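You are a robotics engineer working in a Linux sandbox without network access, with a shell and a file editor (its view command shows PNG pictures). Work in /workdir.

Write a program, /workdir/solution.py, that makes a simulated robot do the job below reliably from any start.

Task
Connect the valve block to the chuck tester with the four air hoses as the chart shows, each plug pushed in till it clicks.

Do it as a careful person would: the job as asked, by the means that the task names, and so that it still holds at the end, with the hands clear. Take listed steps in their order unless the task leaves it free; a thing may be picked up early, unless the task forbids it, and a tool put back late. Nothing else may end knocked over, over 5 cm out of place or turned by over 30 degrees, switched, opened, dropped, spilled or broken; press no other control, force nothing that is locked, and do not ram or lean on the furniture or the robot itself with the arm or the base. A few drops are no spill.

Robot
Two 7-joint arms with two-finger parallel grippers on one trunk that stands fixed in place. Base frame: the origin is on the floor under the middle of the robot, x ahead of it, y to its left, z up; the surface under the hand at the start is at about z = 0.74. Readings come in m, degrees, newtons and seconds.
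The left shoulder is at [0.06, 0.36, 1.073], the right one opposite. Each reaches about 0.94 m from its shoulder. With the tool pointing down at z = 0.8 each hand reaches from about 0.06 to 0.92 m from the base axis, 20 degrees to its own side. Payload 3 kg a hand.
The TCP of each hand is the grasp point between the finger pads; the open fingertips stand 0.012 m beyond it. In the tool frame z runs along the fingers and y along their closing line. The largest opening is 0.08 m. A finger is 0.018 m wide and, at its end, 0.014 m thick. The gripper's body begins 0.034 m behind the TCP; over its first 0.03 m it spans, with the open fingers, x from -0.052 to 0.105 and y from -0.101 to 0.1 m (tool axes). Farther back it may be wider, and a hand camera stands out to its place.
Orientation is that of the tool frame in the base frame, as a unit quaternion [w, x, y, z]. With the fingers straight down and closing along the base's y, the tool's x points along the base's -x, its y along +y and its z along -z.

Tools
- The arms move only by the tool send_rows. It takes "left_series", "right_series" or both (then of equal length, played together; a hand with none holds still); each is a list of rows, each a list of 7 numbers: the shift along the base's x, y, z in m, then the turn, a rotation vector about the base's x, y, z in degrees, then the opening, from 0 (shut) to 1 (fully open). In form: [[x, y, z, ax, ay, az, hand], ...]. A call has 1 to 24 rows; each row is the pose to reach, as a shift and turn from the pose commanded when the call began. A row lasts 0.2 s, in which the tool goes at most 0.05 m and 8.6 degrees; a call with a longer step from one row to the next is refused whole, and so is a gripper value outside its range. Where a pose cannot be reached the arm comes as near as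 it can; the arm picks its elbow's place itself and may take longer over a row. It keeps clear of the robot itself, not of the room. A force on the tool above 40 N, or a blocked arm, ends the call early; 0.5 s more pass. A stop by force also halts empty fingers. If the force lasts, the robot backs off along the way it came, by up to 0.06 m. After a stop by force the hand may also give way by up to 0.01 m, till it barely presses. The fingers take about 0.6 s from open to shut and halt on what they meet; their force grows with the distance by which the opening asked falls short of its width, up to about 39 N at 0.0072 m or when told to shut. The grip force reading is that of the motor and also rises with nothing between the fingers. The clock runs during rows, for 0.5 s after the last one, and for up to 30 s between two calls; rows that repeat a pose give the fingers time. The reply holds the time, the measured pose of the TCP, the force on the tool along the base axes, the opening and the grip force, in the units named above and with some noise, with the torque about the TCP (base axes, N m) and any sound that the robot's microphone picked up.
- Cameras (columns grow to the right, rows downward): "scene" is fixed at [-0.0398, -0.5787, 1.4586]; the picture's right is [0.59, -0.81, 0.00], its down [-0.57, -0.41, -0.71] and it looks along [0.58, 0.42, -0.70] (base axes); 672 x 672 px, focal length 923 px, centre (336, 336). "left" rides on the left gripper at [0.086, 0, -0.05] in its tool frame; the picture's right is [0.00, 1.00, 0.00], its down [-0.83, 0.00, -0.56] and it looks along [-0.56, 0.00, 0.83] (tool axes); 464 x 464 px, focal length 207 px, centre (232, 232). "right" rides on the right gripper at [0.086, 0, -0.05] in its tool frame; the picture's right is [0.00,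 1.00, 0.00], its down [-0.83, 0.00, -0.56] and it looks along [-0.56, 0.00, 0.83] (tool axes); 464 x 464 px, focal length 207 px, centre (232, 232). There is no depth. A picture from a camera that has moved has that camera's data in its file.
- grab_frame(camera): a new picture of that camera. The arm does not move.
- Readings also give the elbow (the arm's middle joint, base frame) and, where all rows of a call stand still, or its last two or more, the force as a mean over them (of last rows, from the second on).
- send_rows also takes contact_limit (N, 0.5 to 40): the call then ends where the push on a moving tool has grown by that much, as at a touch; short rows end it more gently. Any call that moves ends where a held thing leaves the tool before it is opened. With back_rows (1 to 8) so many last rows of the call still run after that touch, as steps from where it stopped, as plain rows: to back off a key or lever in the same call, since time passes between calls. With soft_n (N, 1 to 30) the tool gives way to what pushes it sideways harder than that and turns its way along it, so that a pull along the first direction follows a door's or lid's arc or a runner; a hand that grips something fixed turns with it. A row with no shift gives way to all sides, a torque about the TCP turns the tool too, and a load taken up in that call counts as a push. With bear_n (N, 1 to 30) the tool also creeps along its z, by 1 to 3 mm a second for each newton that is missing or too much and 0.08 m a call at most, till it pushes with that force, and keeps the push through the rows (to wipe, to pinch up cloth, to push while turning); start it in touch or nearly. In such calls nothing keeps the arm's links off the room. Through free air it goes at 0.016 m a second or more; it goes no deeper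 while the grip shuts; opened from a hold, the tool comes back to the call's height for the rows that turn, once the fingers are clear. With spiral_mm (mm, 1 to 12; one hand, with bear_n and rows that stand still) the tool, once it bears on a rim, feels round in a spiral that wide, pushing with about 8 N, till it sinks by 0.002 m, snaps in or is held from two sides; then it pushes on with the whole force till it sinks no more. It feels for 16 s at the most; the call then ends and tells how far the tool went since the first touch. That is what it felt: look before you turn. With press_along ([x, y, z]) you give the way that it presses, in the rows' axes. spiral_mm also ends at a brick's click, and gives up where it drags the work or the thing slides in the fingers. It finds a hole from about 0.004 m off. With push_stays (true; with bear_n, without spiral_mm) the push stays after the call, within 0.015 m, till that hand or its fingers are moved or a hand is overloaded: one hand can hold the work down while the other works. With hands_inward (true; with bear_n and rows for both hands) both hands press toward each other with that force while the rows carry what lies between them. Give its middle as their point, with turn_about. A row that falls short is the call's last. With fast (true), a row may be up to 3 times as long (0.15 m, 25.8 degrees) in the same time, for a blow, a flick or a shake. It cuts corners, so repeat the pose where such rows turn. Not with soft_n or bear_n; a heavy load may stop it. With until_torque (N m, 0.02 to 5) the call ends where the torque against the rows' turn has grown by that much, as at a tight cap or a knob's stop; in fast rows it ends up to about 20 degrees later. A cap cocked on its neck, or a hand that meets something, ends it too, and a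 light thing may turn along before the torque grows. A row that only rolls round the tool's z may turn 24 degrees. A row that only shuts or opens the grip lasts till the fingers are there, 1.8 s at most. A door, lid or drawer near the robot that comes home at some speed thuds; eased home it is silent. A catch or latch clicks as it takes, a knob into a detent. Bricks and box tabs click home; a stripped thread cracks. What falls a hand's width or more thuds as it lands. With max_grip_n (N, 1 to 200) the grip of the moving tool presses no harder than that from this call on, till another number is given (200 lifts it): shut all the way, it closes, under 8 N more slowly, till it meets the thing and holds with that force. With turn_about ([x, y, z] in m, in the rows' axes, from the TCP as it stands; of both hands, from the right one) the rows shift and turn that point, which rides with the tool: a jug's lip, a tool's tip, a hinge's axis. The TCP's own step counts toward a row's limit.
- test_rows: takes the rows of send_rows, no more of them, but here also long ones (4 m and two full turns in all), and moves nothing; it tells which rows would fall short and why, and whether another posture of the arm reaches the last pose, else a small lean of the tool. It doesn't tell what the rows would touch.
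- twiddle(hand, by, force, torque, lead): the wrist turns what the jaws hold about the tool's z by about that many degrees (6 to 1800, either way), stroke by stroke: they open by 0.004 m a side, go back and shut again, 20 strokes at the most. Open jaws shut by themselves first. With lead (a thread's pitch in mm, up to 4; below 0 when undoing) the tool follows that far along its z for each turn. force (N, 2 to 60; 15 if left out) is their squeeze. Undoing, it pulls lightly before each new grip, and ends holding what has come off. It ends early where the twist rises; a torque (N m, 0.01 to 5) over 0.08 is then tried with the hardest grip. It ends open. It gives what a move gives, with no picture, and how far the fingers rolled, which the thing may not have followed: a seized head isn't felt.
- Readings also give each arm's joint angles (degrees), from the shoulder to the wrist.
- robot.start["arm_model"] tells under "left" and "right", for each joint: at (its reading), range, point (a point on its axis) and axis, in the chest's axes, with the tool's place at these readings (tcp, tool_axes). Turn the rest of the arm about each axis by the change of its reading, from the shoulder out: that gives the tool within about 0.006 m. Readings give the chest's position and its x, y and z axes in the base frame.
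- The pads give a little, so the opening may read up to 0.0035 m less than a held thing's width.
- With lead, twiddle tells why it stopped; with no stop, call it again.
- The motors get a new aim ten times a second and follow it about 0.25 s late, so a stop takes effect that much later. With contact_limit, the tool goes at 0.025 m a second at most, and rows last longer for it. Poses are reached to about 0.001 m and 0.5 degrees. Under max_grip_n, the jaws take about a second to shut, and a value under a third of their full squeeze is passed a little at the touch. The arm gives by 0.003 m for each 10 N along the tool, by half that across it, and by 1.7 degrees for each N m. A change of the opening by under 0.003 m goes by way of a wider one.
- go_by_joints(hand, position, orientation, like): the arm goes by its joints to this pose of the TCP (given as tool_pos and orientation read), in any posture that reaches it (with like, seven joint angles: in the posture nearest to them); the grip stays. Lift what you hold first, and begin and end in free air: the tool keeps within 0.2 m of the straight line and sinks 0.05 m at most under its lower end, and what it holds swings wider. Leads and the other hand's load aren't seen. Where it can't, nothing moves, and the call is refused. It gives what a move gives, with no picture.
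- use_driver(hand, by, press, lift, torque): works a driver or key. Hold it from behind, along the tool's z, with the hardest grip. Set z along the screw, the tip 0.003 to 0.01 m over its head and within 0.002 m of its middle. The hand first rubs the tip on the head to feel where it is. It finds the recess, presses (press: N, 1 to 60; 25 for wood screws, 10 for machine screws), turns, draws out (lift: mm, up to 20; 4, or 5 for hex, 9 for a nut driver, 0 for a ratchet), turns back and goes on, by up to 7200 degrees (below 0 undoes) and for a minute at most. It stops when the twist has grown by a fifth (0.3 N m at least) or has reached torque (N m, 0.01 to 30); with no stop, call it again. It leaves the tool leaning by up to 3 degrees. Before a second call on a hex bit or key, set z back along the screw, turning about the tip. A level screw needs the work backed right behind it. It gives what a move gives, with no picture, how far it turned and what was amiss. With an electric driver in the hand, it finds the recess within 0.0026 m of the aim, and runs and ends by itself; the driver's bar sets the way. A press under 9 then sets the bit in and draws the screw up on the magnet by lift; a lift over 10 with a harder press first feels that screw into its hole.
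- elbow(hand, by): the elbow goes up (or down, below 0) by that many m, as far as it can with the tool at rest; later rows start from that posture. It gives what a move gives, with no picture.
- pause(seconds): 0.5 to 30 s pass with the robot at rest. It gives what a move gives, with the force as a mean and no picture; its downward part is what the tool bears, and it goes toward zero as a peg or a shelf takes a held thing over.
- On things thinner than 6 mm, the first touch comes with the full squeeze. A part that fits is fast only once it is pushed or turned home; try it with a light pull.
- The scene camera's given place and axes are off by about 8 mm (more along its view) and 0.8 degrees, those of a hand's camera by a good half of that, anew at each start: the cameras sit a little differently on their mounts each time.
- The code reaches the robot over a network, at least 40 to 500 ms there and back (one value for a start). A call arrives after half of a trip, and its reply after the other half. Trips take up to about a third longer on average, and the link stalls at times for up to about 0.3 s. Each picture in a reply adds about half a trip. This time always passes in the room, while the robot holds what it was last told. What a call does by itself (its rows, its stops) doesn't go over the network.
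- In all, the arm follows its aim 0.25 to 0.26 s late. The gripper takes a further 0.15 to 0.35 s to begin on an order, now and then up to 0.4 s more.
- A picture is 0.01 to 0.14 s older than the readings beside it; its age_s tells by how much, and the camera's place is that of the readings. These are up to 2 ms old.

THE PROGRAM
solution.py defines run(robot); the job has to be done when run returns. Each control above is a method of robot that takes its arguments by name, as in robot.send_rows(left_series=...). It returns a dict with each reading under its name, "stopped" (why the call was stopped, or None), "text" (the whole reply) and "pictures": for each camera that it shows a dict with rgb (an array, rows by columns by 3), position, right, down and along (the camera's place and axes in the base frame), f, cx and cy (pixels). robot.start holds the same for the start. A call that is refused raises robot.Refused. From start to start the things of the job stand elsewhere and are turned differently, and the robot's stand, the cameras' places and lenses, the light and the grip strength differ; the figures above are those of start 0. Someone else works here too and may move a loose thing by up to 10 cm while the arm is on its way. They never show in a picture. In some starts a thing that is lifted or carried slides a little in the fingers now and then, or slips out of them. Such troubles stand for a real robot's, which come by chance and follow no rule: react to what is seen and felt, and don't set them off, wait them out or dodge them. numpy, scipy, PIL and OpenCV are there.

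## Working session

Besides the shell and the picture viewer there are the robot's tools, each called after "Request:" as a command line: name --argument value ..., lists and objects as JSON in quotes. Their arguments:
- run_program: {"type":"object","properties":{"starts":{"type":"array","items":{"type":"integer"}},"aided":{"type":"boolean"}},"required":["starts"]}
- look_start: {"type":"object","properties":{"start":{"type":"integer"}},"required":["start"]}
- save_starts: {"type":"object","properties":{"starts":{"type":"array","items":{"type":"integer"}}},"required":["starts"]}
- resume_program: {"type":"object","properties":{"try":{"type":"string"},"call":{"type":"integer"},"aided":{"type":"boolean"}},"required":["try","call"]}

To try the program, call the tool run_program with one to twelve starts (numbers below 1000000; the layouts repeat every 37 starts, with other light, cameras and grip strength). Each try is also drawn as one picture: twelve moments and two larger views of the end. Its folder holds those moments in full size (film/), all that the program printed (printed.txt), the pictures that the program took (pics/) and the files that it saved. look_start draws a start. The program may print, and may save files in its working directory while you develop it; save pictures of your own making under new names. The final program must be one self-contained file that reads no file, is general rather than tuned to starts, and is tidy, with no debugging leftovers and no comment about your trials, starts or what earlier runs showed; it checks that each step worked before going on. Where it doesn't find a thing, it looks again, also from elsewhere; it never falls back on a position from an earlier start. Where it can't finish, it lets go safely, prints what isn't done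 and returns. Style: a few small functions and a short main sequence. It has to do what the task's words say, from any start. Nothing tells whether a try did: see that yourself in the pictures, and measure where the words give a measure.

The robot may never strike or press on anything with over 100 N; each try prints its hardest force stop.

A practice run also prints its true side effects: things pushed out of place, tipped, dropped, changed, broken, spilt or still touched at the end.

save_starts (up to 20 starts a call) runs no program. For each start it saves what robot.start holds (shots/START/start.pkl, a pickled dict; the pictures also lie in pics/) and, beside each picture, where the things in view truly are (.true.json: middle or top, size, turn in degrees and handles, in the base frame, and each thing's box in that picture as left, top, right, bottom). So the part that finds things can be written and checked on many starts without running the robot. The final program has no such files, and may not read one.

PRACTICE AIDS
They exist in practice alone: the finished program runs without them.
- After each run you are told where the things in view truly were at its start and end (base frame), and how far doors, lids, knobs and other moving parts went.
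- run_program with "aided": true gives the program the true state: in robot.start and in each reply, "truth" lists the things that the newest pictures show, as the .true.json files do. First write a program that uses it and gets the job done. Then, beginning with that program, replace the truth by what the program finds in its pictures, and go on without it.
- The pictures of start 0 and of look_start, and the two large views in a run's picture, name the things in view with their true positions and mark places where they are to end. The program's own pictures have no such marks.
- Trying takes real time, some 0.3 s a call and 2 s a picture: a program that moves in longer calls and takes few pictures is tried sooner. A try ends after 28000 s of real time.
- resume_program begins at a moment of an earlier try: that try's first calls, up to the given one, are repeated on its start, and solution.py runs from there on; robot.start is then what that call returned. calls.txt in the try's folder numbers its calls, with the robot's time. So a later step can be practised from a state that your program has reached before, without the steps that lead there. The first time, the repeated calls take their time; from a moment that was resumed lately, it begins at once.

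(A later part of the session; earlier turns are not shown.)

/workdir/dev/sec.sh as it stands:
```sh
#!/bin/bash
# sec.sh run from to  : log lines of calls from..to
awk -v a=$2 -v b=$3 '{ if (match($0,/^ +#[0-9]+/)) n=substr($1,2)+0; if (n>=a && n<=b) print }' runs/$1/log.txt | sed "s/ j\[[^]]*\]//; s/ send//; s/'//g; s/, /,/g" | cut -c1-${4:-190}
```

Request:
run_program --starts '[2,6,7,8,9,10,11,12,13,14,15,16]'

```text
start 2: the program ran to its end; ended at 905 s after 447 calls; force stops 6, the hardest at 53 N; side effects: at blue hose a is still touched; picture: runs/018_start2/film.png
truly, at the start (base frame, m): red air hose middle [0.472, -0.095, 0.745]; red hose plug middle [0.415, 0.144, 0.748], turned -174.0 degrees; red hose plug middle [0.537, -0.331, 0.748], turned -2.0 degrees; blue air hose middle [0.317, -0.096, 0.744]; blue hose plug middle [0.304, 0.15, 0.748], turned -164.0 degrees; blue hose plug middle [0.33, -0.341, 0.748], turned -167.0 degrees; yellow air hose middle [0.491, -0.115, 0.744]; yellow hose plug middle [0.52, 0.127, 0.748], turned -169.0 degrees; yellow hose plug middle [0.455, -0.356, 0.748], turned 176.0 degrees; green air hose middle [0.343, -0.013, 0.744]; green hose plug middle [0.345, 0.233, 0.748], turned -169.0 degrees; green hose plug middle [0.34, -0.258, 0.748], turned -168.0 degrees; hose chart middle [0.794, -0.123, 0.873], turned -88.0 degrees; brass height sleeve middle [0.49, -0.56, 0.794], turned -90.0 degrees; anvil holder middle [0.37, -0.56, 0.747], turned -90.0 degrees
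truly, at the end (base frame, m): red air hose middle [0.462, -0.056, 0.843]; red hose plug middle [0.56, 0.109, 0.785], turned -89.0 degrees; red hose plug middle [0.44, -0.227, 0.845], turned -20.0 degrees; blue air hose middle [0.455, -0.113, 0.89]; blue hose plug middle [0.448, 0.115, 0.798], turned -60.0 degrees; blue hose plug middle [0.456, -0.326, 0.987], turned 61.0 degrees; yellow air hose middle [0.469, -0.055, 0.824]; yellow hose plug middle [0.56, 0.03, 0.784], turned -78.0 degrees; yellow hose plug middle [0.56, -0.11, 0.785], turned 132.0 degrees; green air hose middle [0.48, -0.112, 0.838]; green hose plug middle [0.56, -0.01, 0.785], turned 41.0 degrees; green hose plug middle [0.56, -0.15, 0.785], turned 42.0 degrees; brass height sleeve middle [0.49, -0.56, 0.794], turned -90.0 degrees; round anvil middle [0.37, -0.56, 0.757], turned -90.0 degrees; anvil holder middle [0.37, -0.56, 0.747], turned -90.0 degrees; hose chart middle [0.794, -0.123, 0.873], turned -88.0 degrees
Trying again with the green hose: the plug did not click in.
Trying again with the yellow hose: the fingers did not get the plug.
Trying again with the green hose: the plug did not click in.
Trying again with the yellow hose: the fingers did not get the plug.
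Trying again with the blue hose: there is no way to get behind the blue hose.
Trying again with the blue hose: there is no way to get behind the blue hose.
Trying again with the blue hose: there is no way to get behind the blue hose.
Trying again with the blue hose: the plug did not click in.
Trying again with the red hose: the right hand did not reach [ 0.502 -0.15   0.794].
Trying again with the red hose: the right hand did not reach [ 0.49  -0.156  0.794].
Trying again with the blue hose: the fingers did not get the plug.
Trying again with the blue hose: the plug did not click in.
Giving up: the left hand did not reach [0.438 0.117 0.796].
Not plugged in: ['all four hoses']
~yL J ~rR ~yL J ~yL J gL gR+25 (30) !push_in@119 yR+30 yL rR rL bL bR J REyL !reconnect@266 ~gR J ~gR J gR-40 (30) !push_in@314 F@323 F@324 J F@325 REyR !reconnect@333 ~bR !rake@339 ~bR !rake@343 ~bR !rake@347 gR-15 bR+30 (30) !push_in@389 F@397 F@398 F@399 J ~rR !rake@404 ~rR !rake@411 J bR+40 !pick_up@428 REbL (30) !push_in@444 !reconnect@444 !let_go@447

start 6: the program ran to its end; ended at 513 s after 281 calls; force stops 0; side effects: none; picture: runs/018_start6/film.png
truly, at the start (base frame, m): red air hose middle [0.542, -0.059, 0.744]; red hose plug middle [0.595, 0.18, 0.748], turned 159.0 degrees; red hose plug middle [0.526, -0.303, 0.748], turned 174.0 degrees; blue air hose middle [0.325, -0.195, 0.744]; blue hose plug middle [0.276, 0.046, 0.748], turned -167.0 degrees; blue hose plug middle [0.373, -0.436, 0.748], turned -180.0 degrees; yellow air hose middle [0.499, -0.179, 0.744]; yellow hose plug middle [0.517, 0.066, 0.748], turned -165.0 degrees; yellow hose plug middle [0.481, -0.424, 0.748], turned -165.0 degrees; green air hose middle [0.335, -0.085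, 0.744]; green hose plug middle [0.308, 0.159, 0.748], turned -174.0 degrees; green hose plug middle [0.377, -0.326, 0.748], turned -161.0 degrees; brass height sleeve middle [0.49, -0.61, 0.794], turned -90.0 degrees; hose chart middle [0.806, -0.125, 0.873], turned -89.0 degrees
truly, at the end (base frame, m): red air hose middle [0.454, -0.098, 0.768]; red hose plug middle [0.56, 0.06, 0.785], turned 91.0 degrees; red hose plug middle [0.56, -0.239, 0.785], turned -86.0 degrees; blue air hose middle [0.457, -0.136, 0.763]; blue hose plug middle [0.56, 0.02, 0.785], turned 65.0 degrees; blue hose plug middle [0.56, -0.28, 0.785], turned -75.0 degrees; yellow air hose middle [0.449, -0.117, 0.77]; yellow hose plug middle [0.56, -0.02, 0.785], turned 85.0 degrees; yellow hose plug middle [0.561, -0.16, 0.785], turned -113.0 degrees; green air hose middle [0.449, -0.153, 0.77]; green hose plug middle [0.56, -0.06, 0.785], turned -77.0 degrees; green hose plug middle [0.56, -0.2, 0.785], turned -144.0 degrees; brass height sleeve middle [0.49, -0.61, 0.794], turned -90.0 degrees; round anvil middle [0.37, -0.61, 0.757], turned -90.0 degrees; anvil holder middle [0.37, -0.61, 0.747], turned -90.0 degrees
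Trying again with the blue hose: the right hand did not reach [ 0.46  -0.281  0.8  ].
Trying again with the red hose: the fingers did not get the plug.
Not plugged in: []
~yL J ~rR ~rL gL bL ~yR yR J yL gR+15 bR !carry@193 J rL rR-40 !pick_up@235 bR+10 rR

start 7: the program ran to its end; ended at 438 s after 247 calls; force stops 2, the hardest at 43 N; side effects: none; picture: runs/018_start7/film.png
truly, at the start (base frame, m): red air hose middle [0.533, -0.082, 0.747]; red hose plug middle [0.612, 0.149, 0.748], turned -179.0 degrees; red hose plug middle [0.471, -0.317, 0.748], turned 11.0 degrees; blue air hose middle [0.337, -0.06, 0.744]; blue hose plug middle [0.347, 0.185, 0.748], turned -169.0 degrees; yellow air hose middle [0.574, -0.089, 0.744]; yellow hose plug middle [0.52, 0.15, 0.748], turned -157.0 degrees; yellow hose plug middle [0.602, -0.332, 0.748], turned -156.0 degrees; green air hose middle [0.498, 0.003, 0.747]; green hose plug middle [0.454, 0.242, 0.748], turned 16.0 degrees; green hose plug middle [0.467, -0.235, 0.748], turned 161.0 degrees; hose chart middle [0.848, -0.102, 0.873], turned -88.0 degrees; brass height sleeve middle [0.54, -0.56, 0.794], turned -90.0 degrees
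truly, at the end (base frame, m): red air hose middle [0.506, -0.039, 0.771]; red hose plug middle [0.61, 0.11, 0.785], turned 90.0 degrees; red hose plug middle [0.61, -0.19, 0.785], turned 90.0 degrees; blue air hose middle [0.503, -0.08, 0.776]; blue hose plug middle [0.61, 0.07, 0.785], turned -159.0 degrees; blue hose plug middle [0.61, -0.23, 0.785], turned -39.0 degrees; yellow air hose middle [0.485, -0.048, 0.763]; yellow hose plug middle [0.61, 0.03, 0.785], turned -90.0 degrees; yellow hose plug middle [0.61, -0.11, 0.785], turned 100.0 degrees; green air hose middle [0.485, -0.08, 0.765]; green hose plug middle [0.61, -0.01, 0.785], turned -90.0 degrees; green hose plug middle [0.61, -0.15, 0.785], turned -90.0 degrees; brass height sleeve middle [0.54, -0.56, 0.794], turned -90.0 degrees; round anvil middle [0.42, -0.56, 0.757], turned -90.0 degrees; anvil holder middle [0.42, -0.56, 0.747], turned -90.0 degrees; hose chart middle [0.848, -0.102, 0.873], turned -88.0 degrees
Trying again with the red hose: the left hand did not reach [0.604 0.072 0.794].
Trying again with the red hose: the left hand did not reach [0.6   0.06  0.794].
Not plugged in: []
~yL ~yR J ~rL F@65 !rake@65 ~rL F@72 !rake@72 ~rL yR gL+20 gR yL rR rL bL bR

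start 8: the program ran to its end; ended at 527 s after 244 calls; force stops 0; side effects: none; picture: runs/018_start8/film.png
truly, at the start (base frame, m): red air hose middle [0.425, -0.126, 0.744]; red hose plug middle [0.426, 0.119, 0.748], turned -167.0 degrees; red hose plug middle [0.423, -0.372, 0.748], turned -164.0 degrees; blue air hose middle [0.305, -0.006, 0.744]; blue hose plug middle [0.316, 0.239, 0.748], turned -170.0 degrees; blue hose plug middle [0.294, -0.251, 0.748], turned -173.0 degrees; yellow air hose middle [0.549, -0.153, 0.744]; yellow hose plug middle [0.5, 0.087, 0.748], turned -149.0 degrees; yellow hose plug middle [0.598, -0.394, 0.748], turned -150.0 degrees; green air hose middle [0.372, -0.124, 0.744]; green hose plug middle [0.374, 0.122, 0.748], turned -168.0 degrees; green hose plug middle [0.368, -0.369, 0.748], turned -168.0 degrees; hose chart middle [0.758, -0.128, 0.873], turned -97.0 degrees
truly, at the end (base frame, m): red air hose middle [0.453, -0.045, 0.77]; red hose plug middle [0.56, 0.11, 0.785], turned -87.0 degrees; red hose plug middle [0.561, -0.19, 0.785], turned 110.0 degrees; blue air hose middle [0.453, -0.082, 0.774]; blue hose plug middle [0.56, 0.07, 0.785], turned 121.0 degrees; blue hose plug middle [0.561, -0.23, 0.785], turned -83.0 degrees; yellow air hose middle [0.434, -0.044, 0.764]; yellow hose plug middle [0.56, 0.03, 0.785], turned 84.0 degrees; yellow hose plug middle [0.561, -0.11, 0.785], turned 144.0 degrees; green air hose middle [0.435, -0.084, 0.761]; green hose plug middle [0.56, -0.01, 0.785], turned -28.0 degrees; green hose plug middle [0.561, -0.15, 0.785], turned -98.0 degrees; brass height sleeve middle [0.49, -0.56, 0.794], turned -90.0 degrees; round anvil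 middle [0.37, -0.56, 0.757], turned -90.0 degrees; anvil holder middle [0.37, -0.56, 0.747], turned -90.0 degrees; hose chart middle [0.758, -0.128, 0.873], turned -97.0 degrees
Trying again with the blue hose: the plug slipped out of the fingers.
Not plugged in: []
~yL J ~yR J bL !check_hold@74 gL+40 gR-30 rR+40 yR yL rL+10 bL bR J

start 9: the program ran to its end; ended at 400 s after 236 calls; force stops 0; side effects: none; picture: runs/018_start9/film.png
truly, at the start (base frame, m): red air hose middle [0.471, -0.074, 0.744]; red hose plug middle [0.416, 0.165, 0.748], turned -166.0 degrees; red hose plug middle [0.524, -0.314, 0.748], turned -174.0 degrees; blue air hose middle [0.3, 0.052, 0.744]; blue hose plug middle [0.286, 0.297, 0.748], turned -164.0 degrees; blue hose plug middle [0.314, -0.193, 0.748], turned -167.0 degrees; yellow air hose middle [0.477, 0.008, 0.744]; yellow hose plug middle [0.435, 0.25, 0.748], turned -165.0 degrees; yellow hose plug middle [0.525, -0.232, 0.748], turned -167.0 degrees; green air hose middle [0.373, 0.044, 0.744]; green hose plug middle [0.37, 0.29, 0.748], turned -167.0 degrees; green hose plug middle [0.376, -0.201, 0.748], turned -166.0 degrees; hose chart middle [0.802, -0.075, 0.873], turned -96.0 degrees; brass height sleeve middle [0.49, -0.51, 0.794], turned -90.0 degrees
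truly, at the end (base frame, m): red air hose middle [0.454, 0.004, 0.77]; red hose plug middle [0.56, 0.16, 0.785], turned -90.0 degrees; red hose plug middle [0.561, -0.14, 0.785], turned 135.0 degrees; blue air hose middle [0.456, -0.031, 0.762]; blue hose plug middle [0.56, 0.12, 0.785], turned -65.0 degrees; blue hose plug middle [0.561, -0.18, 0.785], turned -142.0 degrees; yellow air hose middle [0.433, 0.008, 0.766]; yellow hose plug middle [0.56, 0.08, 0.785], turned -74.0 degrees; yellow hose plug middle [0.56, -0.06, 0.785], turned -92.0 degrees; green air hose middle [0.435, -0.035, 0.761]; green hose plug middle [0.56, 0.04, 0.785], turned 69.0 degrees; green hose plug middle [0.561, -0.1, 0.785], turned 160.0 degrees; brass height sleeve middle [0.49, -0.51, 0.794], turned -90.0 degrees; round anvil middle [0.37, -0.51, 0.757], turned -90.0 degrees; anvil holder middle [0.37, -0.51, 0.747], turned -90.0 degrees; hose chart middle [0.802, -0.075, 0.873], turned -96.0 degrees
Not plugged in: []
~yR J ~yR J ~yR J bL J bR gL gR yL rR+5 yR rL

start 10: the program ran to its end; ended at 443 s after 252 calls; force stops 2, the hardest at 41 N; side effects: none; picture: runs/018_start10/film.png
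truly, at the start (base frame, m): red air hose middle [0.651, 0.018, 0.744]; red hose plug middle [0.658, 0.263, 0.748], turned -168.0 degrees; red hose plug middle [0.643, -0.227, 0.748], turned -165.0 degrees; blue air hose middle [0.451, -0.091, 0.744]; blue hose plug middle [0.414, 0.152, 0.748], turned -157.0 degrees; blue hose plug middle [0.487, -0.334, 0.748], turned -161.0 degrees; yellow air hose middle [0.546, -0.064, 0.745]; yellow hose plug middle [0.559, 0.181, 0.748], turned 151.0 degrees; yellow hose plug middle [0.51, -0.307, 0.749], turned -105.0 degrees; green air hose middle [0.487, -0.098, 0.744]; green hose plug middle [0.488, 0.142, 0.748], turned 158.0 degrees; green hose plug middle [0.582, -0.311, 0.748], turned -161.0 degrees; brass height sleeve middle [0.59, -0.51, 0.794], turned -90.0 degrees; hose chart middle [0.887, -0.099, 0.873], turned -92.0 degrees
truly, at the end (base frame, m): red air hose middle [0.598, 0.025, 0.753]; red hose plug middle [0.66, 0.16, 0.785], turned 89.0 degrees; red hose plug middle [0.514, -0.11, 0.75], turned 76.0 degrees; blue air hose middle [0.553, -0.031, 0.773]; blue hose plug middle [0.66, 0.12, 0.785], turned -138.0 degrees; blue hose plug middle [0.66, -0.18, 0.785], turned 49.0 degrees; yellow air hose middle [0.541, -0.018, 0.765]; yellow hose plug middle [0.66, 0.08, 0.785], turned 73.0 degrees; yellow hose plug middle [0.661, -0.06, 0.785], turned -92.0 degrees; green air hose middle [0.538, -0.042, 0.762]; green hose plug middle [0.66, 0.04, 0.785], turned -89.0 degrees; green hose plug middle [0.66, -0.1, 0.785], turned 107.0 degrees; brass height sleeve middle [0.59, -0.51, 0.794], turned -90.0 degrees; round anvil middle [0.47, -0.51, 0.757], turned -90.0 degrees; anvil holder middle [0.47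, -0.51, 0.747], turned -90.0 degrees; hose chart middle [0.887, -0.099, 0.873], turned -92.0 degrees
Trying again with the red hose: the right hand did not reach [ 0.651 -0.151  0.794].
Trying again with the red hose: the right hand did not reach [ 0.651 -0.133  0.794].
Trying again with the red hose: the plug is not to be had where it lay.
Not plugged in: [('red', 'right'), ('yellow', 'right'), ('green', 'left')]
~yL ~rR F@55 !rake@55 ~rL J ~rR F@72 !rake@72 ~rR gR gL-10 yL yR-45 rL rR !pick_up@192 bR bL

start 11: the program ran to its end; ended at 431 s after 244 calls; force stops 0; side effects: none; picture: runs/018_start11/film.png
truly, at the start (base frame, m): red air hose middle [0.462, -0.076, 0.746]; red hose plug middle [0.397, 0.15, 0.749], turned -57.0 degrees; red hose plug middle [0.457, -0.319, 0.748], turned -121.0 degrees; blue air hose middle [0.306, 0.057, 0.744]; blue hose plug middle [0.332, 0.301, 0.748], turned -173.0 degrees; blue hose plug middle [0.281, -0.187, 0.748], turned -176.0 degrees; yellow air hose middle [0.495, 0.087, 0.746]; yellow hose plug middle [0.506, 0.33, 0.748], turned -20.0 degrees; yellow hose plug middle [0.533, -0.149, 0.749], turned -69.0 degrees; green air hose middle [0.454, 0.016, 0.744]; green hose plug middle [0.485, 0.259, 0.748], turned 169.0 degrees; green hose plug middle [0.409, -0.225, 0.748], turned 167.0 degrees; hose chart middle [0.773, 0.026, 0.873], turned -99.0 degrees
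truly, at the end (base frame, m): red air hose middle [0.458, 0.044, 0.769]; red hose plug middle [0.56, 0.21, 0.785], turned -89.0 degrees; red hose plug middle [0.561, -0.09, 0.785], turned 82.0 degrees; blue air hose middle [0.452, 0.027, 0.774]; blue hose plug middle [0.56, 0.17, 0.785], turned 118.0 degrees; blue hose plug middle [0.561, -0.13, 0.785], turned -112.0 degrees; yellow air hose middle [0.434, 0.056, 0.764]; yellow hose plug middle [0.56, 0.13, 0.785], turned 18.0 degrees; yellow hose plug middle [0.56, -0.01, 0.785], turned 25.0 degrees; green air hose middle [0.434, 0.026, 0.762]; green hose plug middle [0.56, 0.09, 0.785], turned -86.0 degrees; green hose plug middle [0.56, -0.05, 0.785], turned 179.0 degrees; brass height sleeve middle [0.49, -0.46, 0.794], turned -90.0 degrees; round anvil middle [0.37, -0.46, 0.757], turned -90.0 degrees; anvil holder middle [0.37, -0.46, 0.747], turned -90.0 degrees; hose chart middle [0.773, 0.026, 0.873], turned -99.0 degrees
Not plugged in: []
~gL J ~yR ~yR ~yR gR gL+55 yL yR bR bL rR-20 rL J

start 12: the program ran to its end; ended at 505 s after 287 calls; force stops 0; side effects: none; picture: runs/018_start12/film.png
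truly, at the start (base frame, m): red air hose middle [0.574, -0.08, 0.745]; red hose plug middle [0.572, 0.163, 0.748], turned -173.0 degrees; red hose plug middle [0.535, -0.321, 0.748], turned 15.0 degrees; blue air hose middle [0.355, -0.018, 0.744]; blue hose plug middle [0.388, 0.225, 0.748], turned -175.0 degrees; blue hose plug middle [0.322, -0.262, 0.748], turned -178.0 degrees; yellow air hose middle [0.592, 0.0, 0.745]; yellow hose plug middle [0.6, 0.244, 0.748], turned 161.0 degrees; yellow hose plug middle [0.571, -0.244, 0.748], turned -180.0 degrees; green air hose middle [0.497, 0.016, 0.744]; green hose plug middle [0.492, 0.261, 0.748], turned -167.0 degrees; green hose plug middle [0.501, -0.23, 0.748], turned -166.0 degrees; brass height sleeve middle [0.54, -0.51, 0.794], turned -90.0 degrees; hose chart middle [0.865, -0.105, 0.873], turned -89.0 degrees; round anvil middle [0.42, -0.51, 0.757], turned -90.0 degrees; anvil holder middle [0.42, -0.51, 0.747], turned -90.0 degrees
truly, at the end (base frame, m): red air hose middle [0.51, -0.005, 0.764]; red hose plug middle [0.61, 0.16, 0.785], turned -88.0 degrees; red hose plug middle [0.61, -0.14, 0.785], turned 66.0 degrees; blue air hose middle [0.503, -0.022, 0.769]; blue hose plug middle [0.61, 0.12, 0.785], turned 64.0 degrees; blue hose plug middle [0.61, -0.179, 0.785], turned 102.0 degrees; yellow air hose middle [0.483, 0.005, 0.772]; yellow hose plug middle [0.61, 0.08, 0.785], turned -90.0 degrees; yellow hose plug middle [0.61, -0.06, 0.785], turned -87.0 degrees; green air hose middle [0.485, -0.024, 0.761]; green hose plug middle [0.61, 0.04, 0.785], turned 32.0 degrees; green hose plug middle [0.61, -0.1, 0.785], turned 118.0 degrees; brass height sleeve middle [0.54, -0.51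, 0.794], turned -90.0 degrees; round anvil middle [0.42, -0.51, 0.757], turned -90.0 degrees; anvil holder middle [0.42, -0.51, 0.747], turned -90.0 degrees; hose chart middle [0.865, -0.105, 0.873], turned -89.0 degrees
Trying again with the yellow hose: the fingers did not get the plug.
Not plugged in: []
~yR ~rL ~yL ~yL J ~yR J ~yR ~yL gL gR bR bL yL rR yR+10 !pick_up@240 rL yR (30)

start 13: the program ran to its end; ended at 1011 s after 500 calls; force stops 1, the hardest at 56 N; side effects: none; picture: runs/018_start13/film.png
truly, at the start (base frame, m): red air hose middle [0.491, -0.21, 0.744]; red hose plug middle [0.564, 0.024, 0.748], turned 160.0 degrees; red hose plug middle [0.409, -0.441, 0.748], turned 154.0 degrees; blue air hose middle [0.28, -0.081, 0.744]; blue hose plug middle [0.274, 0.164, 0.748], turned -165.0 degrees; blue hose plug middle [0.287, -0.327, 0.748], turned -169.0 degrees; yellow air hose middle [0.48, -0.063, 0.745]; yellow hose plug middle [0.475, 0.181, 0.748], turned -22.0 degrees; yellow hose plug middle [0.542, -0.297, 0.748], turned -68.0 degrees; green air hose middle [0.36, -0.119, 0.744]; green hose plug middle [0.353, 0.126, 0.748], turned -166.0 degrees; green hose plug middle [0.368, -0.365, 0.748], turned -165.0 degrees; hose chart middle [0.776, -0.136, 0.873], turned -103.0 degrees; brass height sleeve middle [0.49, -0.61, 0.794], turned -90.0 degrees
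truly, at the end (base frame, m): red air hose middle [0.48, -0.117, 0.765]; red hose plug middle [0.56, 0.06, 0.785], turned -81.0 degrees; red hose plug middle [0.56, -0.239, 0.785], turned -92.0 degrees; blue air hose middle [0.453, -0.122, 0.771]; blue hose plug middle [0.56, 0.02, 0.785], turned 43.0 degrees; blue hose plug middle [0.561, -0.28, 0.785], turned -91.0 degrees; yellow air hose middle [0.436, -0.102, 0.766]; yellow hose plug middle [0.56, -0.02, 0.785], turned 82.0 degrees; yellow hose plug middle [0.56, -0.16, 0.785], turned 106.0 degrees; green air hose middle [0.435, -0.137, 0.762]; green hose plug middle [0.56, -0.06, 0.785], turned 3.0 degrees; green hose plug middle [0.56, -0.2, 0.785], turned 95.0 degrees; brass height sleeve middle [0.49, -0.61, 0.794], turned -90.0 degrees; round anvil middle [0.37, -0.61, 0.757], turned -90.0 degrees; anvil holder middle [0.37, -0.61, 0.747], turned -90.0 degrees; hose chart middle [0.776, -0.136, 0.873], turned -103.0 degrees
Trying again with the blue hose: the right hand did not reach [ 0.46  -0.28   0.801].
Trying again with the blue hose: the plug did not click in.
Trying again with the red hose: the plug did not click in.
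Trying again with the red hose: the fingers did not get the plug.
Trying again with the blue hose: the right hand did not reach [ 0.377 -0.068  0.794].
Trying again with the blue hose: the fingers did not get the plug.
Trying again with the blue hose: the fingers did not get the plug.
Trying again with the blue hose: the right hand did not reach [ 0.46  -0.28   0.801].
Trying again with the red hose: the fingers did not get the plug.
Not plugged in: []
~yR ~rL J bL bR !carry@93 J gL gR-5 yL yR (30) rR-5 J rL ~bR J bR-10 (30) !push_in@254 ~rR rR (30) !push_in@289 rR+15 RErR !reconnect@334 ~bR !rake@348 ~rR J ~rR J ~rR J bR+5 !pick_up@400 bR-25 !pick_up@417 bR-30 F@435 !carry@435 rR RErR !reconnect@474 bR

start 14: the program ran to its end; ended at 392 s after 224 calls; force stops 0; side effects: none; picture: runs/018_start14/film.png
truly, at the start (base frame, m): red air hose middle [0.51, -0.19, 0.744]; red hose plug middle [0.473, 0.053, 0.748], turned -158.0 degrees; red hose plug middle [0.547, -0.433, 0.748], turned -155.0 degrees; blue air hose middle [0.376, -0.178, 0.744]; blue hose plug middle [0.353, 0.066, 0.748], turned -161.0 degrees; blue hose plug middle [0.399, -0.423, 0.748], turned -165.0 degrees; yellow air hose middle [0.523, -0.061, 0.744]; yellow hose plug middle [0.47, 0.179, 0.748], turned -149.0 degrees; yellow hose plug middle [0.575, -0.301, 0.748], turned -149.0 degrees; green air hose middle [0.404, -0.054, 0.744]; green hose plug middle [0.393, 0.192, 0.748], turned -166.0 degrees; green hose plug middle [0.414, -0.299, 0.748], turned -165.0 degrees; brass height sleeve middle [0.54, -0.61, 0.794], turned -90.0 degrees; hose chart middle [0.868, -0.092, 0.873], turned -89.0 degrees; round anvil middle [0.42, -0.61, 0.757], turned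 -90.0 degrees; anvil holder middle [0.42, -0.61, 0.747], turned -90.0 degrees
truly, at the end (base frame, m): red air hose middle [0.504, -0.095, 0.77]; red hose plug middle [0.61, 0.06, 0.785], turned -88.0 degrees; red hose plug middle [0.611, -0.24, 0.785], turned 154.0 degrees; blue air hose middle [0.504, -0.131, 0.769]; blue hose plug middle [0.61, 0.02, 0.785], turned 120.0 degrees; blue hose plug middle [0.611, -0.28, 0.785], turned -95.0 degrees; yellow air hose middle [0.484, -0.094, 0.765]; yellow hose plug middle [0.61, -0.02, 0.785], turned -66.0 degrees; yellow hose plug middle [0.611, -0.16, 0.785], turned 57.0 degrees; green air hose middle [0.486, -0.136, 0.76]; green hose plug middle [0.61, -0.06, 0.785], turned 47.0 degrees; green hose plug middle [0.61, -0.2, 0.785], turned 113.0 degrees; brass height sleeve middle [0.54, -0.61, 0.794], turned -90.0 degrees; round anvil middle [0.42, -0.61, 0.757], turned -90.0 degrees; anvil holder middle [0.42, -0.61, 0.747], turned -90.0 degrees
Not plugged in: []
~yR J ~yR gL gR yL bL bR rR+10 yR rL

start 15: the program ran to its end; ended at 410 s after 235 calls; force stops 0; side effects: none; picture: runs/018_start15/film.png
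truly, at the start (base frame, m): red air hose middle [0.486, -0.116, 0.744]; red hose plug middle [0.544, 0.121, 0.748], turned -164.0 degrees; red hose plug middle [0.426, -0.353, 0.748], turned -163.0 degrees; blue air hose middle [0.336, -0.014, 0.744]; blue hose plug middle [0.34, 0.232, 0.748], turned -168.0 degrees; blue hose plug middle [0.332, -0.259, 0.748], turned -171.0 degrees; yellow air hose middle [0.489, -0.128, 0.745]; yellow hose plug middle [0.444, 0.114, 0.748], turned 169.0 degrees; yellow hose plug middle [0.527, -0.37, 0.748], turned 98.0 degrees; green air hose middle [0.404, -0.008, 0.744]; green hose plug middle [0.404, 0.238, 0.748], turned -168.0 degrees; green hose plug middle [0.404, -0.253, 0.748], turned -167.0 degrees; brass height sleeve middle [0.49, -0.56, 0.794], turned -90.0 degrees; hose chart middle [0.744, -0.068, 0.873], turned -95.0 degrees; round anvil middle [0.37, -0.56, 0.757], turned -90.0 degrees; anvil holder middle [0.37, -0.56, 0.747], turned -90.0 degrees
truly, at the end (base frame, m): red air hose middle [0.456, -0.042, 0.763]; red hose plug middle [0.56, 0.11, 0.785], turned -118.0 degrees; red hose plug middle [0.56, -0.19, 0.785], turned -113.0 degrees; blue air hose middle [0.453, -0.081, 0.773]; blue hose plug middle [0.56, 0.07, 0.785], turned 111.0 degrees; blue hose plug middle [0.56, -0.23, 0.785], turned -37.0 degrees; yellow air hose middle [0.434, -0.048, 0.764]; yellow hose plug middle [0.56, 0.03, 0.785], turned -99.0 degrees; yellow hose plug middle [0.561, -0.11, 0.785], turned -106.0 degrees; green air hose middle [0.435, -0.085, 0.763]; green hose plug middle [0.56, -0.01, 0.785], turned 84.0 degrees; green hose plug middle [0.561, -0.15, 0.785], turned -102.0 degrees; brass height sleeve middle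 [0.49, -0.56, 0.794], turned -90.0 degrees; round anvil middle [0.37, -0.56, 0.757], turned -90.0 degrees; anvil holder middle [0.37, -0.56, 0.747], turned -90.0 degrees; hose chart middle [0.744, -0.068, 0.873], turned -95.0 degrees
Not plugged in: []
~yL J ~rL J ~yL J gL gR yR yL rR J rL bL bR

start 16: the program ran to its end; ended at 489 s after 269 calls; force stops 0; side effects: none; picture: runs/018_start16/film.png
truly, at the start (base frame, m): red air hose middle [0.46, 0.008, 0.745]; red hose plug middle [0.42, 0.25, 0.748], turned -170.0 degrees; red hose plug middle [0.501, -0.234, 0.749], turned -82.0 degrees; blue air hose middle [0.321, -0.097, 0.744]; blue hose plug middle [0.314, 0.148, 0.748], turned 154.0 degrees; blue hose plug middle [0.356, -0.34, 0.748], turned -179.0 degrees; yellow air hose middle [0.503, -0.117, 0.744]; yellow hose plug middle [0.538, 0.125, 0.748], turned 170.0 degrees; yellow hose plug middle [0.508, -0.36, 0.748], turned -177.0 degrees; green air hose middle [0.35, -0.107, 0.745]; green hose plug middle [0.391, 0.135, 0.748], turned 177.0 degrees; green hose plug middle [0.292, -0.345, 0.748], turned -44.0 degrees; brass height sleeve middle [0.49, -0.56, 0.794], turned -90.0 degrees; hose chart middle [0.788, -0.179, 0.873], turned -101.0 degrees; round anvil middle [0.37, -0.56, 0.757], turned -90.0 degrees; anvil holder middle [0.37, -0.56, 0.747], turned -90.0 degrees
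truly, at the end (base frame, m): red air hose middle [0.454, -0.047, 0.768]; red hose plug middle [0.56, 0.11, 0.785], turned -81.0 degrees; red hose plug middle [0.561, -0.19, 0.785], turned -98.0 degrees; blue air hose middle [0.451, -0.078, 0.773]; blue hose plug middle [0.56, 0.07, 0.785], turned -85.0 degrees; blue hose plug middle [0.561, -0.23, 0.785], turned -92.0 degrees; yellow air hose middle [0.437, -0.053, 0.763]; yellow hose plug middle [0.56, 0.03, 0.785], turned -32.0 degrees; yellow hose plug middle [0.56, -0.11, 0.785], turned 141.0 degrees; green air hose middle [0.447, -0.086, 0.771]; green hose plug middle [0.56, -0.01, 0.785], turned -89.0 degrees; green hose plug middle [0.561, -0.15, 0.785], turned 93.0 degrees; brass height sleeve middle [0.49, -0.56, 0.794], turned -90.0 degrees; round anvil middle [0.37, -0.56, 0.757], turned -90.0 degrees; anvil holder middle [0.37, -0.56, 0.747], turned -90.0 degrees; hose chart middle [0.788, -0.179, 0.873], turned -101.0 degrees
Trying again with the green hose: the plug slipped out of the fingers.
Not plugged in: []
~rR J ~yL J ~yL J ~rR J ~yL J gR J yR yL gL !check_hold@164 gL rL rR bL bR
```

```bash
cd /workdir; grep -v '^   #' runs/018_start2/log.txt | sed -n '/pick_up.*left blue/,$p' | tr '\n' '|' | sed 's/|   gap/ gap/g; s/|/\n/g' | head -42 | cut -c1-250; dev/sec.sh 018_start2 106 121 170; python dev/show.py runs/018_start2 maps 180 345
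```

```text
pick_up @212 left blue [-272.4, 221.0] h92 s0.96
   landing 0.0 0
   held [0.5, 0.0, 8.3]
carry @221 left 
push_in @224 left 
overlook @230   gap blue 0.2 gap yellow 0.5 gap red -0.5 gap green -0.0 gap yellow -0.8 gap red -0.8
    gR[-249, -207]h288s0.88 bR[-279, -235]h250s0.93
pick_up @232 right blue [-278.9, -234.6] h250 s0.93
   landing 0.0 0
   held [1.3, 0.0, 8.5]
carry @241 right 
push_in @244 right 
overlook @251   gap blue 0.2 gap yellow 0.5 gap red -0.5 gap green 0.2 gap blue -0.5 gap yellow -0.5 gap red -0.8
    
overlook @255   gap blue 1.0 gap yellow 25.0 gap red 0.5 gap green 0.5 gap blue 0.2 gap yellow -0.0 gap red -0.0
    yL[-40, 90]h359.9704415126013s1.00 gR[-51, -164]h161s0.67
reconnect @259 left yellow [-39.9, 89.7] h-0.02955848739867965 s1.00
!! reconnect: the fingers did not get the plug
let_go @266 left 
overlook @270   gap blue -0.3 gap yellow 0.2 gap red -0.5 gap green -0.0 gap blue -0.3 gap yellow -0.0 gap red -0.0
    
overlook @274   gap blue 1.2 gap yellow 1.7 gap red 0.7 gap green 0.5 gap blue -0.5 gap yellow -1.0 gap red -0.5
    gR[-52, -165]h149s0.64
rake @278 right green [-51.8, -164.8] h149 s0.64
overlook @286   gap blue 0.2 gap yellow 0.7 gap red -0.0 gap green 0.2 gap blue 0.5 gap yellow -0.5 gap red 0.7
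    gR[-64, -168]h164s0.68
rake @288 right green [-64.4, -167.7] h164 s0.68
overlook @296   gap blue 0.5 gap yellow 1.0 gap red -0.0 gap green 0.2 gap blue 0.5 gap yellow -0.5 gap red -0.0
    gR[-101, -133]h343s0.68
pick_up @298 right green [-101.0, -133.2] h343 s0.68
   landing 0.09 -40
   held [0.1, 0.0, 8.6]
carry @308 right 
push_in @311 right 
!! push_in: the plug did not click in
let_go @314 right 
overlook @325   gap blue 1.2 gap yellow 1.0 gap red 0.2 gap green -0.0 gap blue None gap yellow 24.7 gap red -0.0
    yR[-40, -50]h359.9704415126013s1.00 gR[-102, -349]h282s0.94 bR[-219, -173]h292s0.83
reconnect @327 right yellow [-39.7, -49.7] h-0.02955848739867965 s1.00
!! reconnect: the fingers did not get the plug
let_go @333 right 
overlook @337   gap blue 1.5 gap yellow 0.7 gap red -0.0 gap green 0.5 gap yellow -0.3 gap red -0.0
   #107 t195.0 r n1 pos[348.5,-374.3,831.3] e[-1.2,3.9,0.1] F[-0.5,-0.3,0.5] w0.0237   
   #108 t196.2 r n2 pos[349.3,-375.9,781.3] e[-0.4,2.3,-0.9] F[0.6,-0.6,1.1] w0.0237   
   #109 t197.2 r n1 pos[349.3,-376.0,781.5] e[-0.4,2.2,-0.7] F[0.0,-0.4,0.2] w0.0237   
   #110 t199.8 r n9 pos[350.1,-378.4,756.7] e[0.2,0.9,0.2] F[0.0,-0.1,-0.2] w0.0237 {contact_limit: 5}  
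   #111 t201.7 r n6 pos[345.2,-354.0,757.3] e[-1.3,0.6,0.8] F[-0.4,-1.3,1.6] w0.0241 {contact_limit: 10}  
   #112 t203.5 r n3 pos[345.1,-354.1,757.3] e[-1.4,0.5,0.8] F[-0.3,-0.7,0.1] w0.0169   
   held [-0.3,-0.0,9.8]
   #113 t205.1 r n4 pos[345.5,-353.9,802.1] e[-1.0,0.7,0.6] F[0.3,0.1,0.2] w0.0169   
carry @113 right 
   #114 t208.3 r n12 pos[459.2,-149.5,802.2] e[-0.7,0.4,2.0] F[-0.7,-0.2,-0.4] w0.0169   
   #115 t210.1 r n5 pos[521.5,-148.8,799.9] e[-0.3,1.2,1.4] F[0.2,0.6,-0.3] w0.0169   
   #116 t211.1 r n1 pos[521.4,-148.8,799.9] e[-0.4,1.2,1.4] F[-0.2,0.0,-0.2] w0.0169   
push_in @116 right 
   #117 t212.2 r n1 pos[532.4,-149.7,794.8] e[-0.6,0.8,1.0] F[-0.7,-0.5,-0.5] w0.0169   
   #118 t216.9 r n1 pos[557.5,-149.7,794.1] e[24.5,0.8,0.3] F[-1.5,0.5,-0.6] w0.0171 {bear_n: 22,spiral_mm: 6,press_along: [0.9999998669272468,-0.0005158929041324495,0.0]
   #119 t224.9 r n1 pos[558.1,-149.6,795.0] e[0.6,0.1,0.9] F[-0.6,-0.2,-1.2] w0.0171 {bear_n: 30,spiral_mm: 6,press_along: [0.9999998669272468,-0.0005158929041324495,0.0]
!! push_in: the plug did not click in
let_go @119 right 
   #120 t227.5 r n9 pos[518.0,-149.9,795.1] e[-0.1,-0.3,0.1] F[0.0,0.0,-0.7] w0.0171   
   #121 t228.5 r n1 pos[518.0,-149.9,800.0] e[-0.1,-0.3,0.0] F[0.4,-0.3,-0.4] w0.0171   
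```

View /workdir/v/a.png

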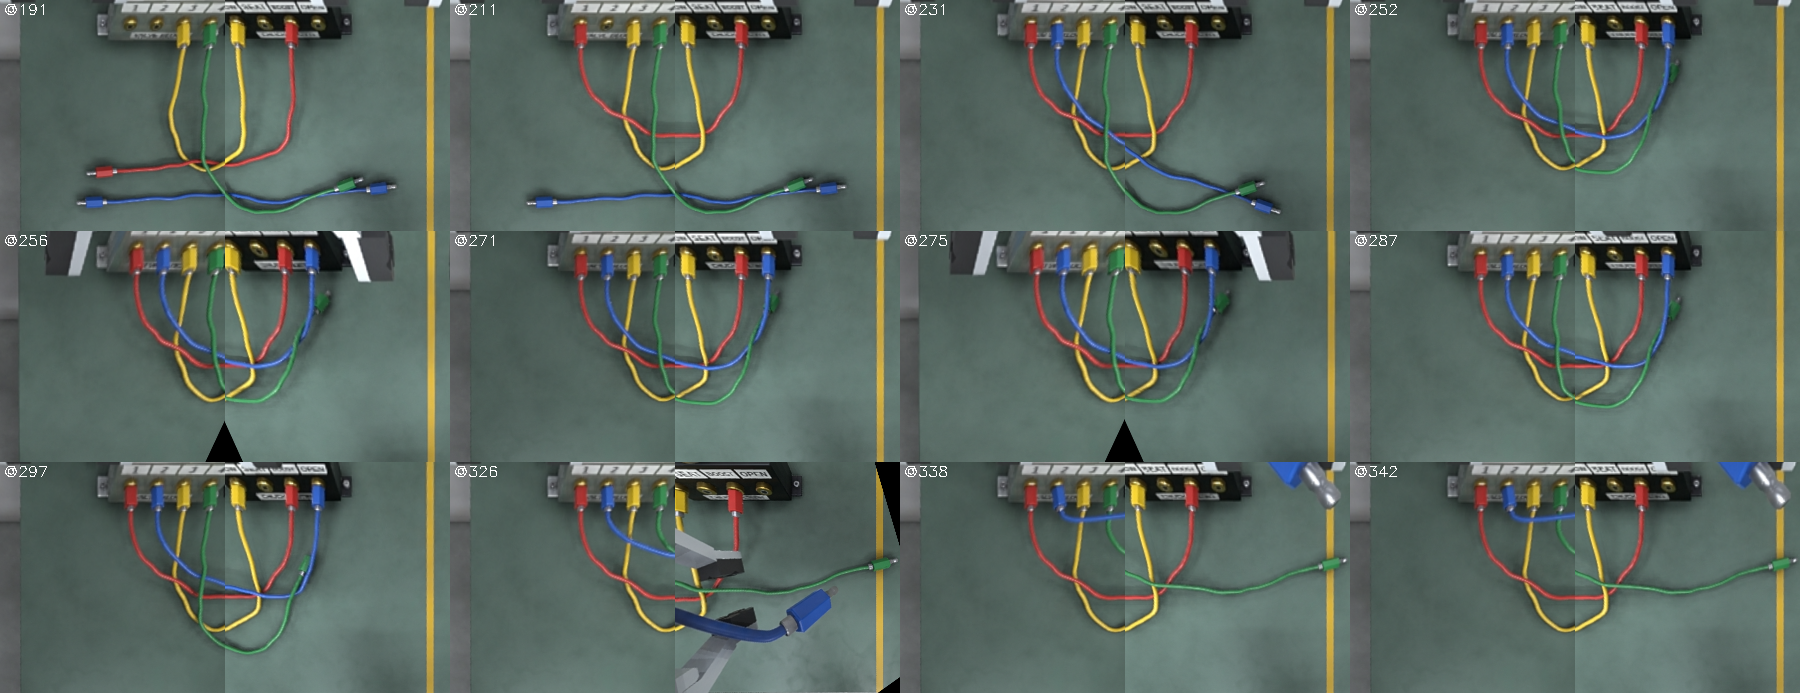

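```bash
cd /workdir; s(){ awk -v a=$2 -v b=$3 '{ if (match($0,/^ +#[0-9]+/)) n=substr($1,2)+0; if (n>=a && n<=b) print }' runs/$1/log.txt | grep -v gap | sed "s/ send//; s/'//g; s/, /,/g; s/{bear[^}]*}//; s/stopped in row/STOP/" | cut -c1-${4:-170}; echo; }; s 018_start7 62 65; s 018_start10 52 55;  s 018_start10 70 72; s 018_start6 183 194; s 018_start13 84 94; grep -v '^   #' runs/018_start10/log.txt | tail -22 | tr '\n' '|' | sed 's/|   gap/ gap/g; s/|/\n/g' | cut -c1-200;  python dev/show.py runs/018_start10 maps 0 999
```

```text
   #64 t101.4 l n7 pos[603.9,72.4,868.8] e[-0.2,0.4,0.7] F[0.1,0.1,-0.5] w0.0798 j[27,26,0,133,-7,-11,29]   
   #65 t102.7 l n2 pos[602.5,72.7,811.1] e[-1.6,0.7,17.0] F[-2.3,0.1,1.0] w0.0798 j[28,35,-2,130,-5,-18,28]   STOP 2 (left hand): the force on the tool passed its limit a
!! rake: the left hand did not reach [0.604 0.072 0.794]
let_go @65 left 

   #54 t85.4 r n7 pos[650.2,-150.5,867.3] e[-0.4,0.3,-0.8] F[0.3,0.6,0.2] w0.0799 j[4,28,14,130,-3,-10,14]   
   #55 t86.7 r n2 pos[651.2,-148.6,807.2] e[0.6,2.2,13.1] F[-1.4,-0.3,1.0] w0.0798 j[7,37,11,127,-2,-16,13]   STOP 2 (right hand): the force on the tool passed its limit 
!! rake: the right hand did not reach [ 0.651 -0.151  0.794]
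let_go @55 right 

   #71 t115.8 r n7 pos[648.0,-134.5,867.6] e[-3.0,-1.3,-0.5] F[-0.5,-0.8,-0.4] w0.0799 j[8,28,12,130,-6,-10,18]   
   #72 t117.0 r n2 pos[649.8,-134.1,810.5] e[-1.2,-0.9,16.4] F[-4.6,0.4,1.3] w0.08 j[12,37,8,126,-4,-15,17]   STOP 2 (right hand): the force on the tool passed its limit 
!! rake: the right hand did not reach [ 0.651 -0.133  0.794]
let_go @72 right 

   #184 t346.5 r n12 pos[272.2,-298.9,854.8] e[1.8,0.4,-1.4] F[-1.2,-1.0,-1.0] w0.0802 j[-25,-94,99,174,80,89,-100]   
   #185 t347.4 r n1 pos[272.2,-297.7,854.8] e[1.8,1.6,-1.4] F[-0.4,-0.4,-0.8] w0.0802 j[-25,-94,99,174,80,89,-100]   
   landing 0.0 0
   #187 t349.4 r n1 pos[272.2,-299.0,829.8] e[1.8,-0.4,-1.4] F[-0.1,0.2,0.0] w0.0244 j[-26,-88,104,173,84,82,-100]   
   #188 t350.5 r n2 pos[270.1,-299.6,780.9] e[-0.3,-1.0,-1.3] F[-0.6,0.0,-0.2] w0.0244 j[-31,-82,115,171,94,74,-100]   
   #189 t351.3 r n1 pos[270.2,-299.5,781.1] e[-0.2,-0.9,-1.1] F[-0.2,-0.4,0.1] w0.0244 j[-31,-82,115,171,94,74,-100]   
   #190 t353.8 r n9 pos[270.3,-297.6,756.4] e[-0.1,0.5,-0.3] F[0.0,0.5,0.2] w0.0244 j[-34,-82,121,168,98,72,-100] {contact_limit: 5}  
   #191 t355.3 r n3 pos[270.3,-297.6,756.5] e[-0.1,0.5,-0.2] F[-0.4,0.2,0.3] w0.0172 j[-34,-82,121,168,98,72,-100]   
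   held [1.3,-0.0,9.5]
   #192 t356.9 r n4 pos[270.3,-298.0,801.0] e[-0.1,0.1,-0.7] F[-0.6,0.7,0.1] w0.0172 j[-29,-82,110,172,89,75,-99]   
carry @192 right 
   #193 t360.5 r n15 pos[446.2,-279.0,800.0] e[-13.5,1.8,-0.3] F[0.3,-0.5,-0.4] w0.0173 j[-56,-99,111,158,122,72,-209]   
!! carry: the right hand did not reach [ 0.46  -0.281  0.8  ]
let_go @193 right 
   #194 t361.4 r n1 pos[446.0,-279.1,800.0] e[-0.2,-0.1,0.0] F[0.2,1.0,0.2] w0.0174 j[-56,-99,111,158,122,72,-209]   

   #84 t162.5 r n11 pos[274.4,-318.3,855.7] e[1.3,0.6,-0.5] F[0.6,0.5,0.1] w0.0797 j[-32,-88,97,174,77,85,-96]   
   #85 t163.6 r n1 pos[274.5,-317.8,855.7] e[1.4,1.1,-0.5] F[-0.4,0.8,0.5] w0.0797 j[-32,-88,97,174,77,85,-96]   
   landing 0.0 0
   #87 t165.9 r n1 pos[275.4,-317.4,830.0] e[1.3,0.5,-1.2] F[0.1,-0.1,-0.9] w0.0246 j[-34,-83,102,173,81,79,-96]   
   #88 t167.8 r n2 pos[274.3,-317.8,781.1] e[0.2,0.1,-1.1] F[-0.5,0.2,0.3] w0.0246 j[-39,-81,114,170,92,74,-96]   
   #89 t168.7 r n1 pos[274.3,-317.7,781.1] e[0.2,0.2,-1.1] F[-0.2,0.9,0.1] w0.0246 j[-39,-81,114,170,92,74,-96]   
   #90 t171.2 r n9 pos[273.9,-318.1,756.1] e[-0.1,-0.2,-0.6] F[0.5,0.3,-0.1] w0.0246 j[-41,-81,120,168,97,72,-96] {contact_limit: 5}  
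   #91 t173.0 r n3 pos[273.9,-318.1,756.1] e[-0.1,-0.2,-0.6] F[-0.1,0.7,0.0] w0.0172 j[-41,-81,120,168,97,72,-96]   
   held [0.2,-0.0,8.7]
   #92 t174.5 r n4 pos[272.8,-319.3,801.3] e[-1.2,-1.4,-0.4] F[-0.5,-0.2,-0.9] w0.0172 j[-36,-81,109,172,88,76,-96]   
carry @92 right 
   #93 t178.5 r n16 pos[446.6,-280.7,799.6] e[-13.2,-0.4,-0.9] F[-0.1,-0.5,-0.2] w0.0172 j[-56,-99,111,157,121,73,-208]   
!! carry: the right hand did not reach [ 0.46  -0.28   0.801]
let_go @93 right 
   #94 t179.4 r n1 pos[446.5,-281.0,800.6] e[-0.1,-0.3,0.6] F[-0.4,0.3,-0.9] w0.0172 j[-56,-99,110,158,121,73,-208]   

   gap green -0.5 gap green 2.0
    
overlook @244   gap blue -0.5 gap yellow -0.5 gap red -0.8 gap yellow 0.5 gap blue 0.5 gap green -0.5 gap green 0.8
    
overlook @248   gap blue -1.2 gap yellow -1.2 gap red -1.0 gap yellow None gap blue 1.0 gap green None gap green 1.2
    
SUMMARY ~yL ~rR F@55 !rake@55 ~rL J ~rR F@72 !rake@72 ~rR gR gL-10 yL yR-45 rL rR !pick_up@192 bR bL
```

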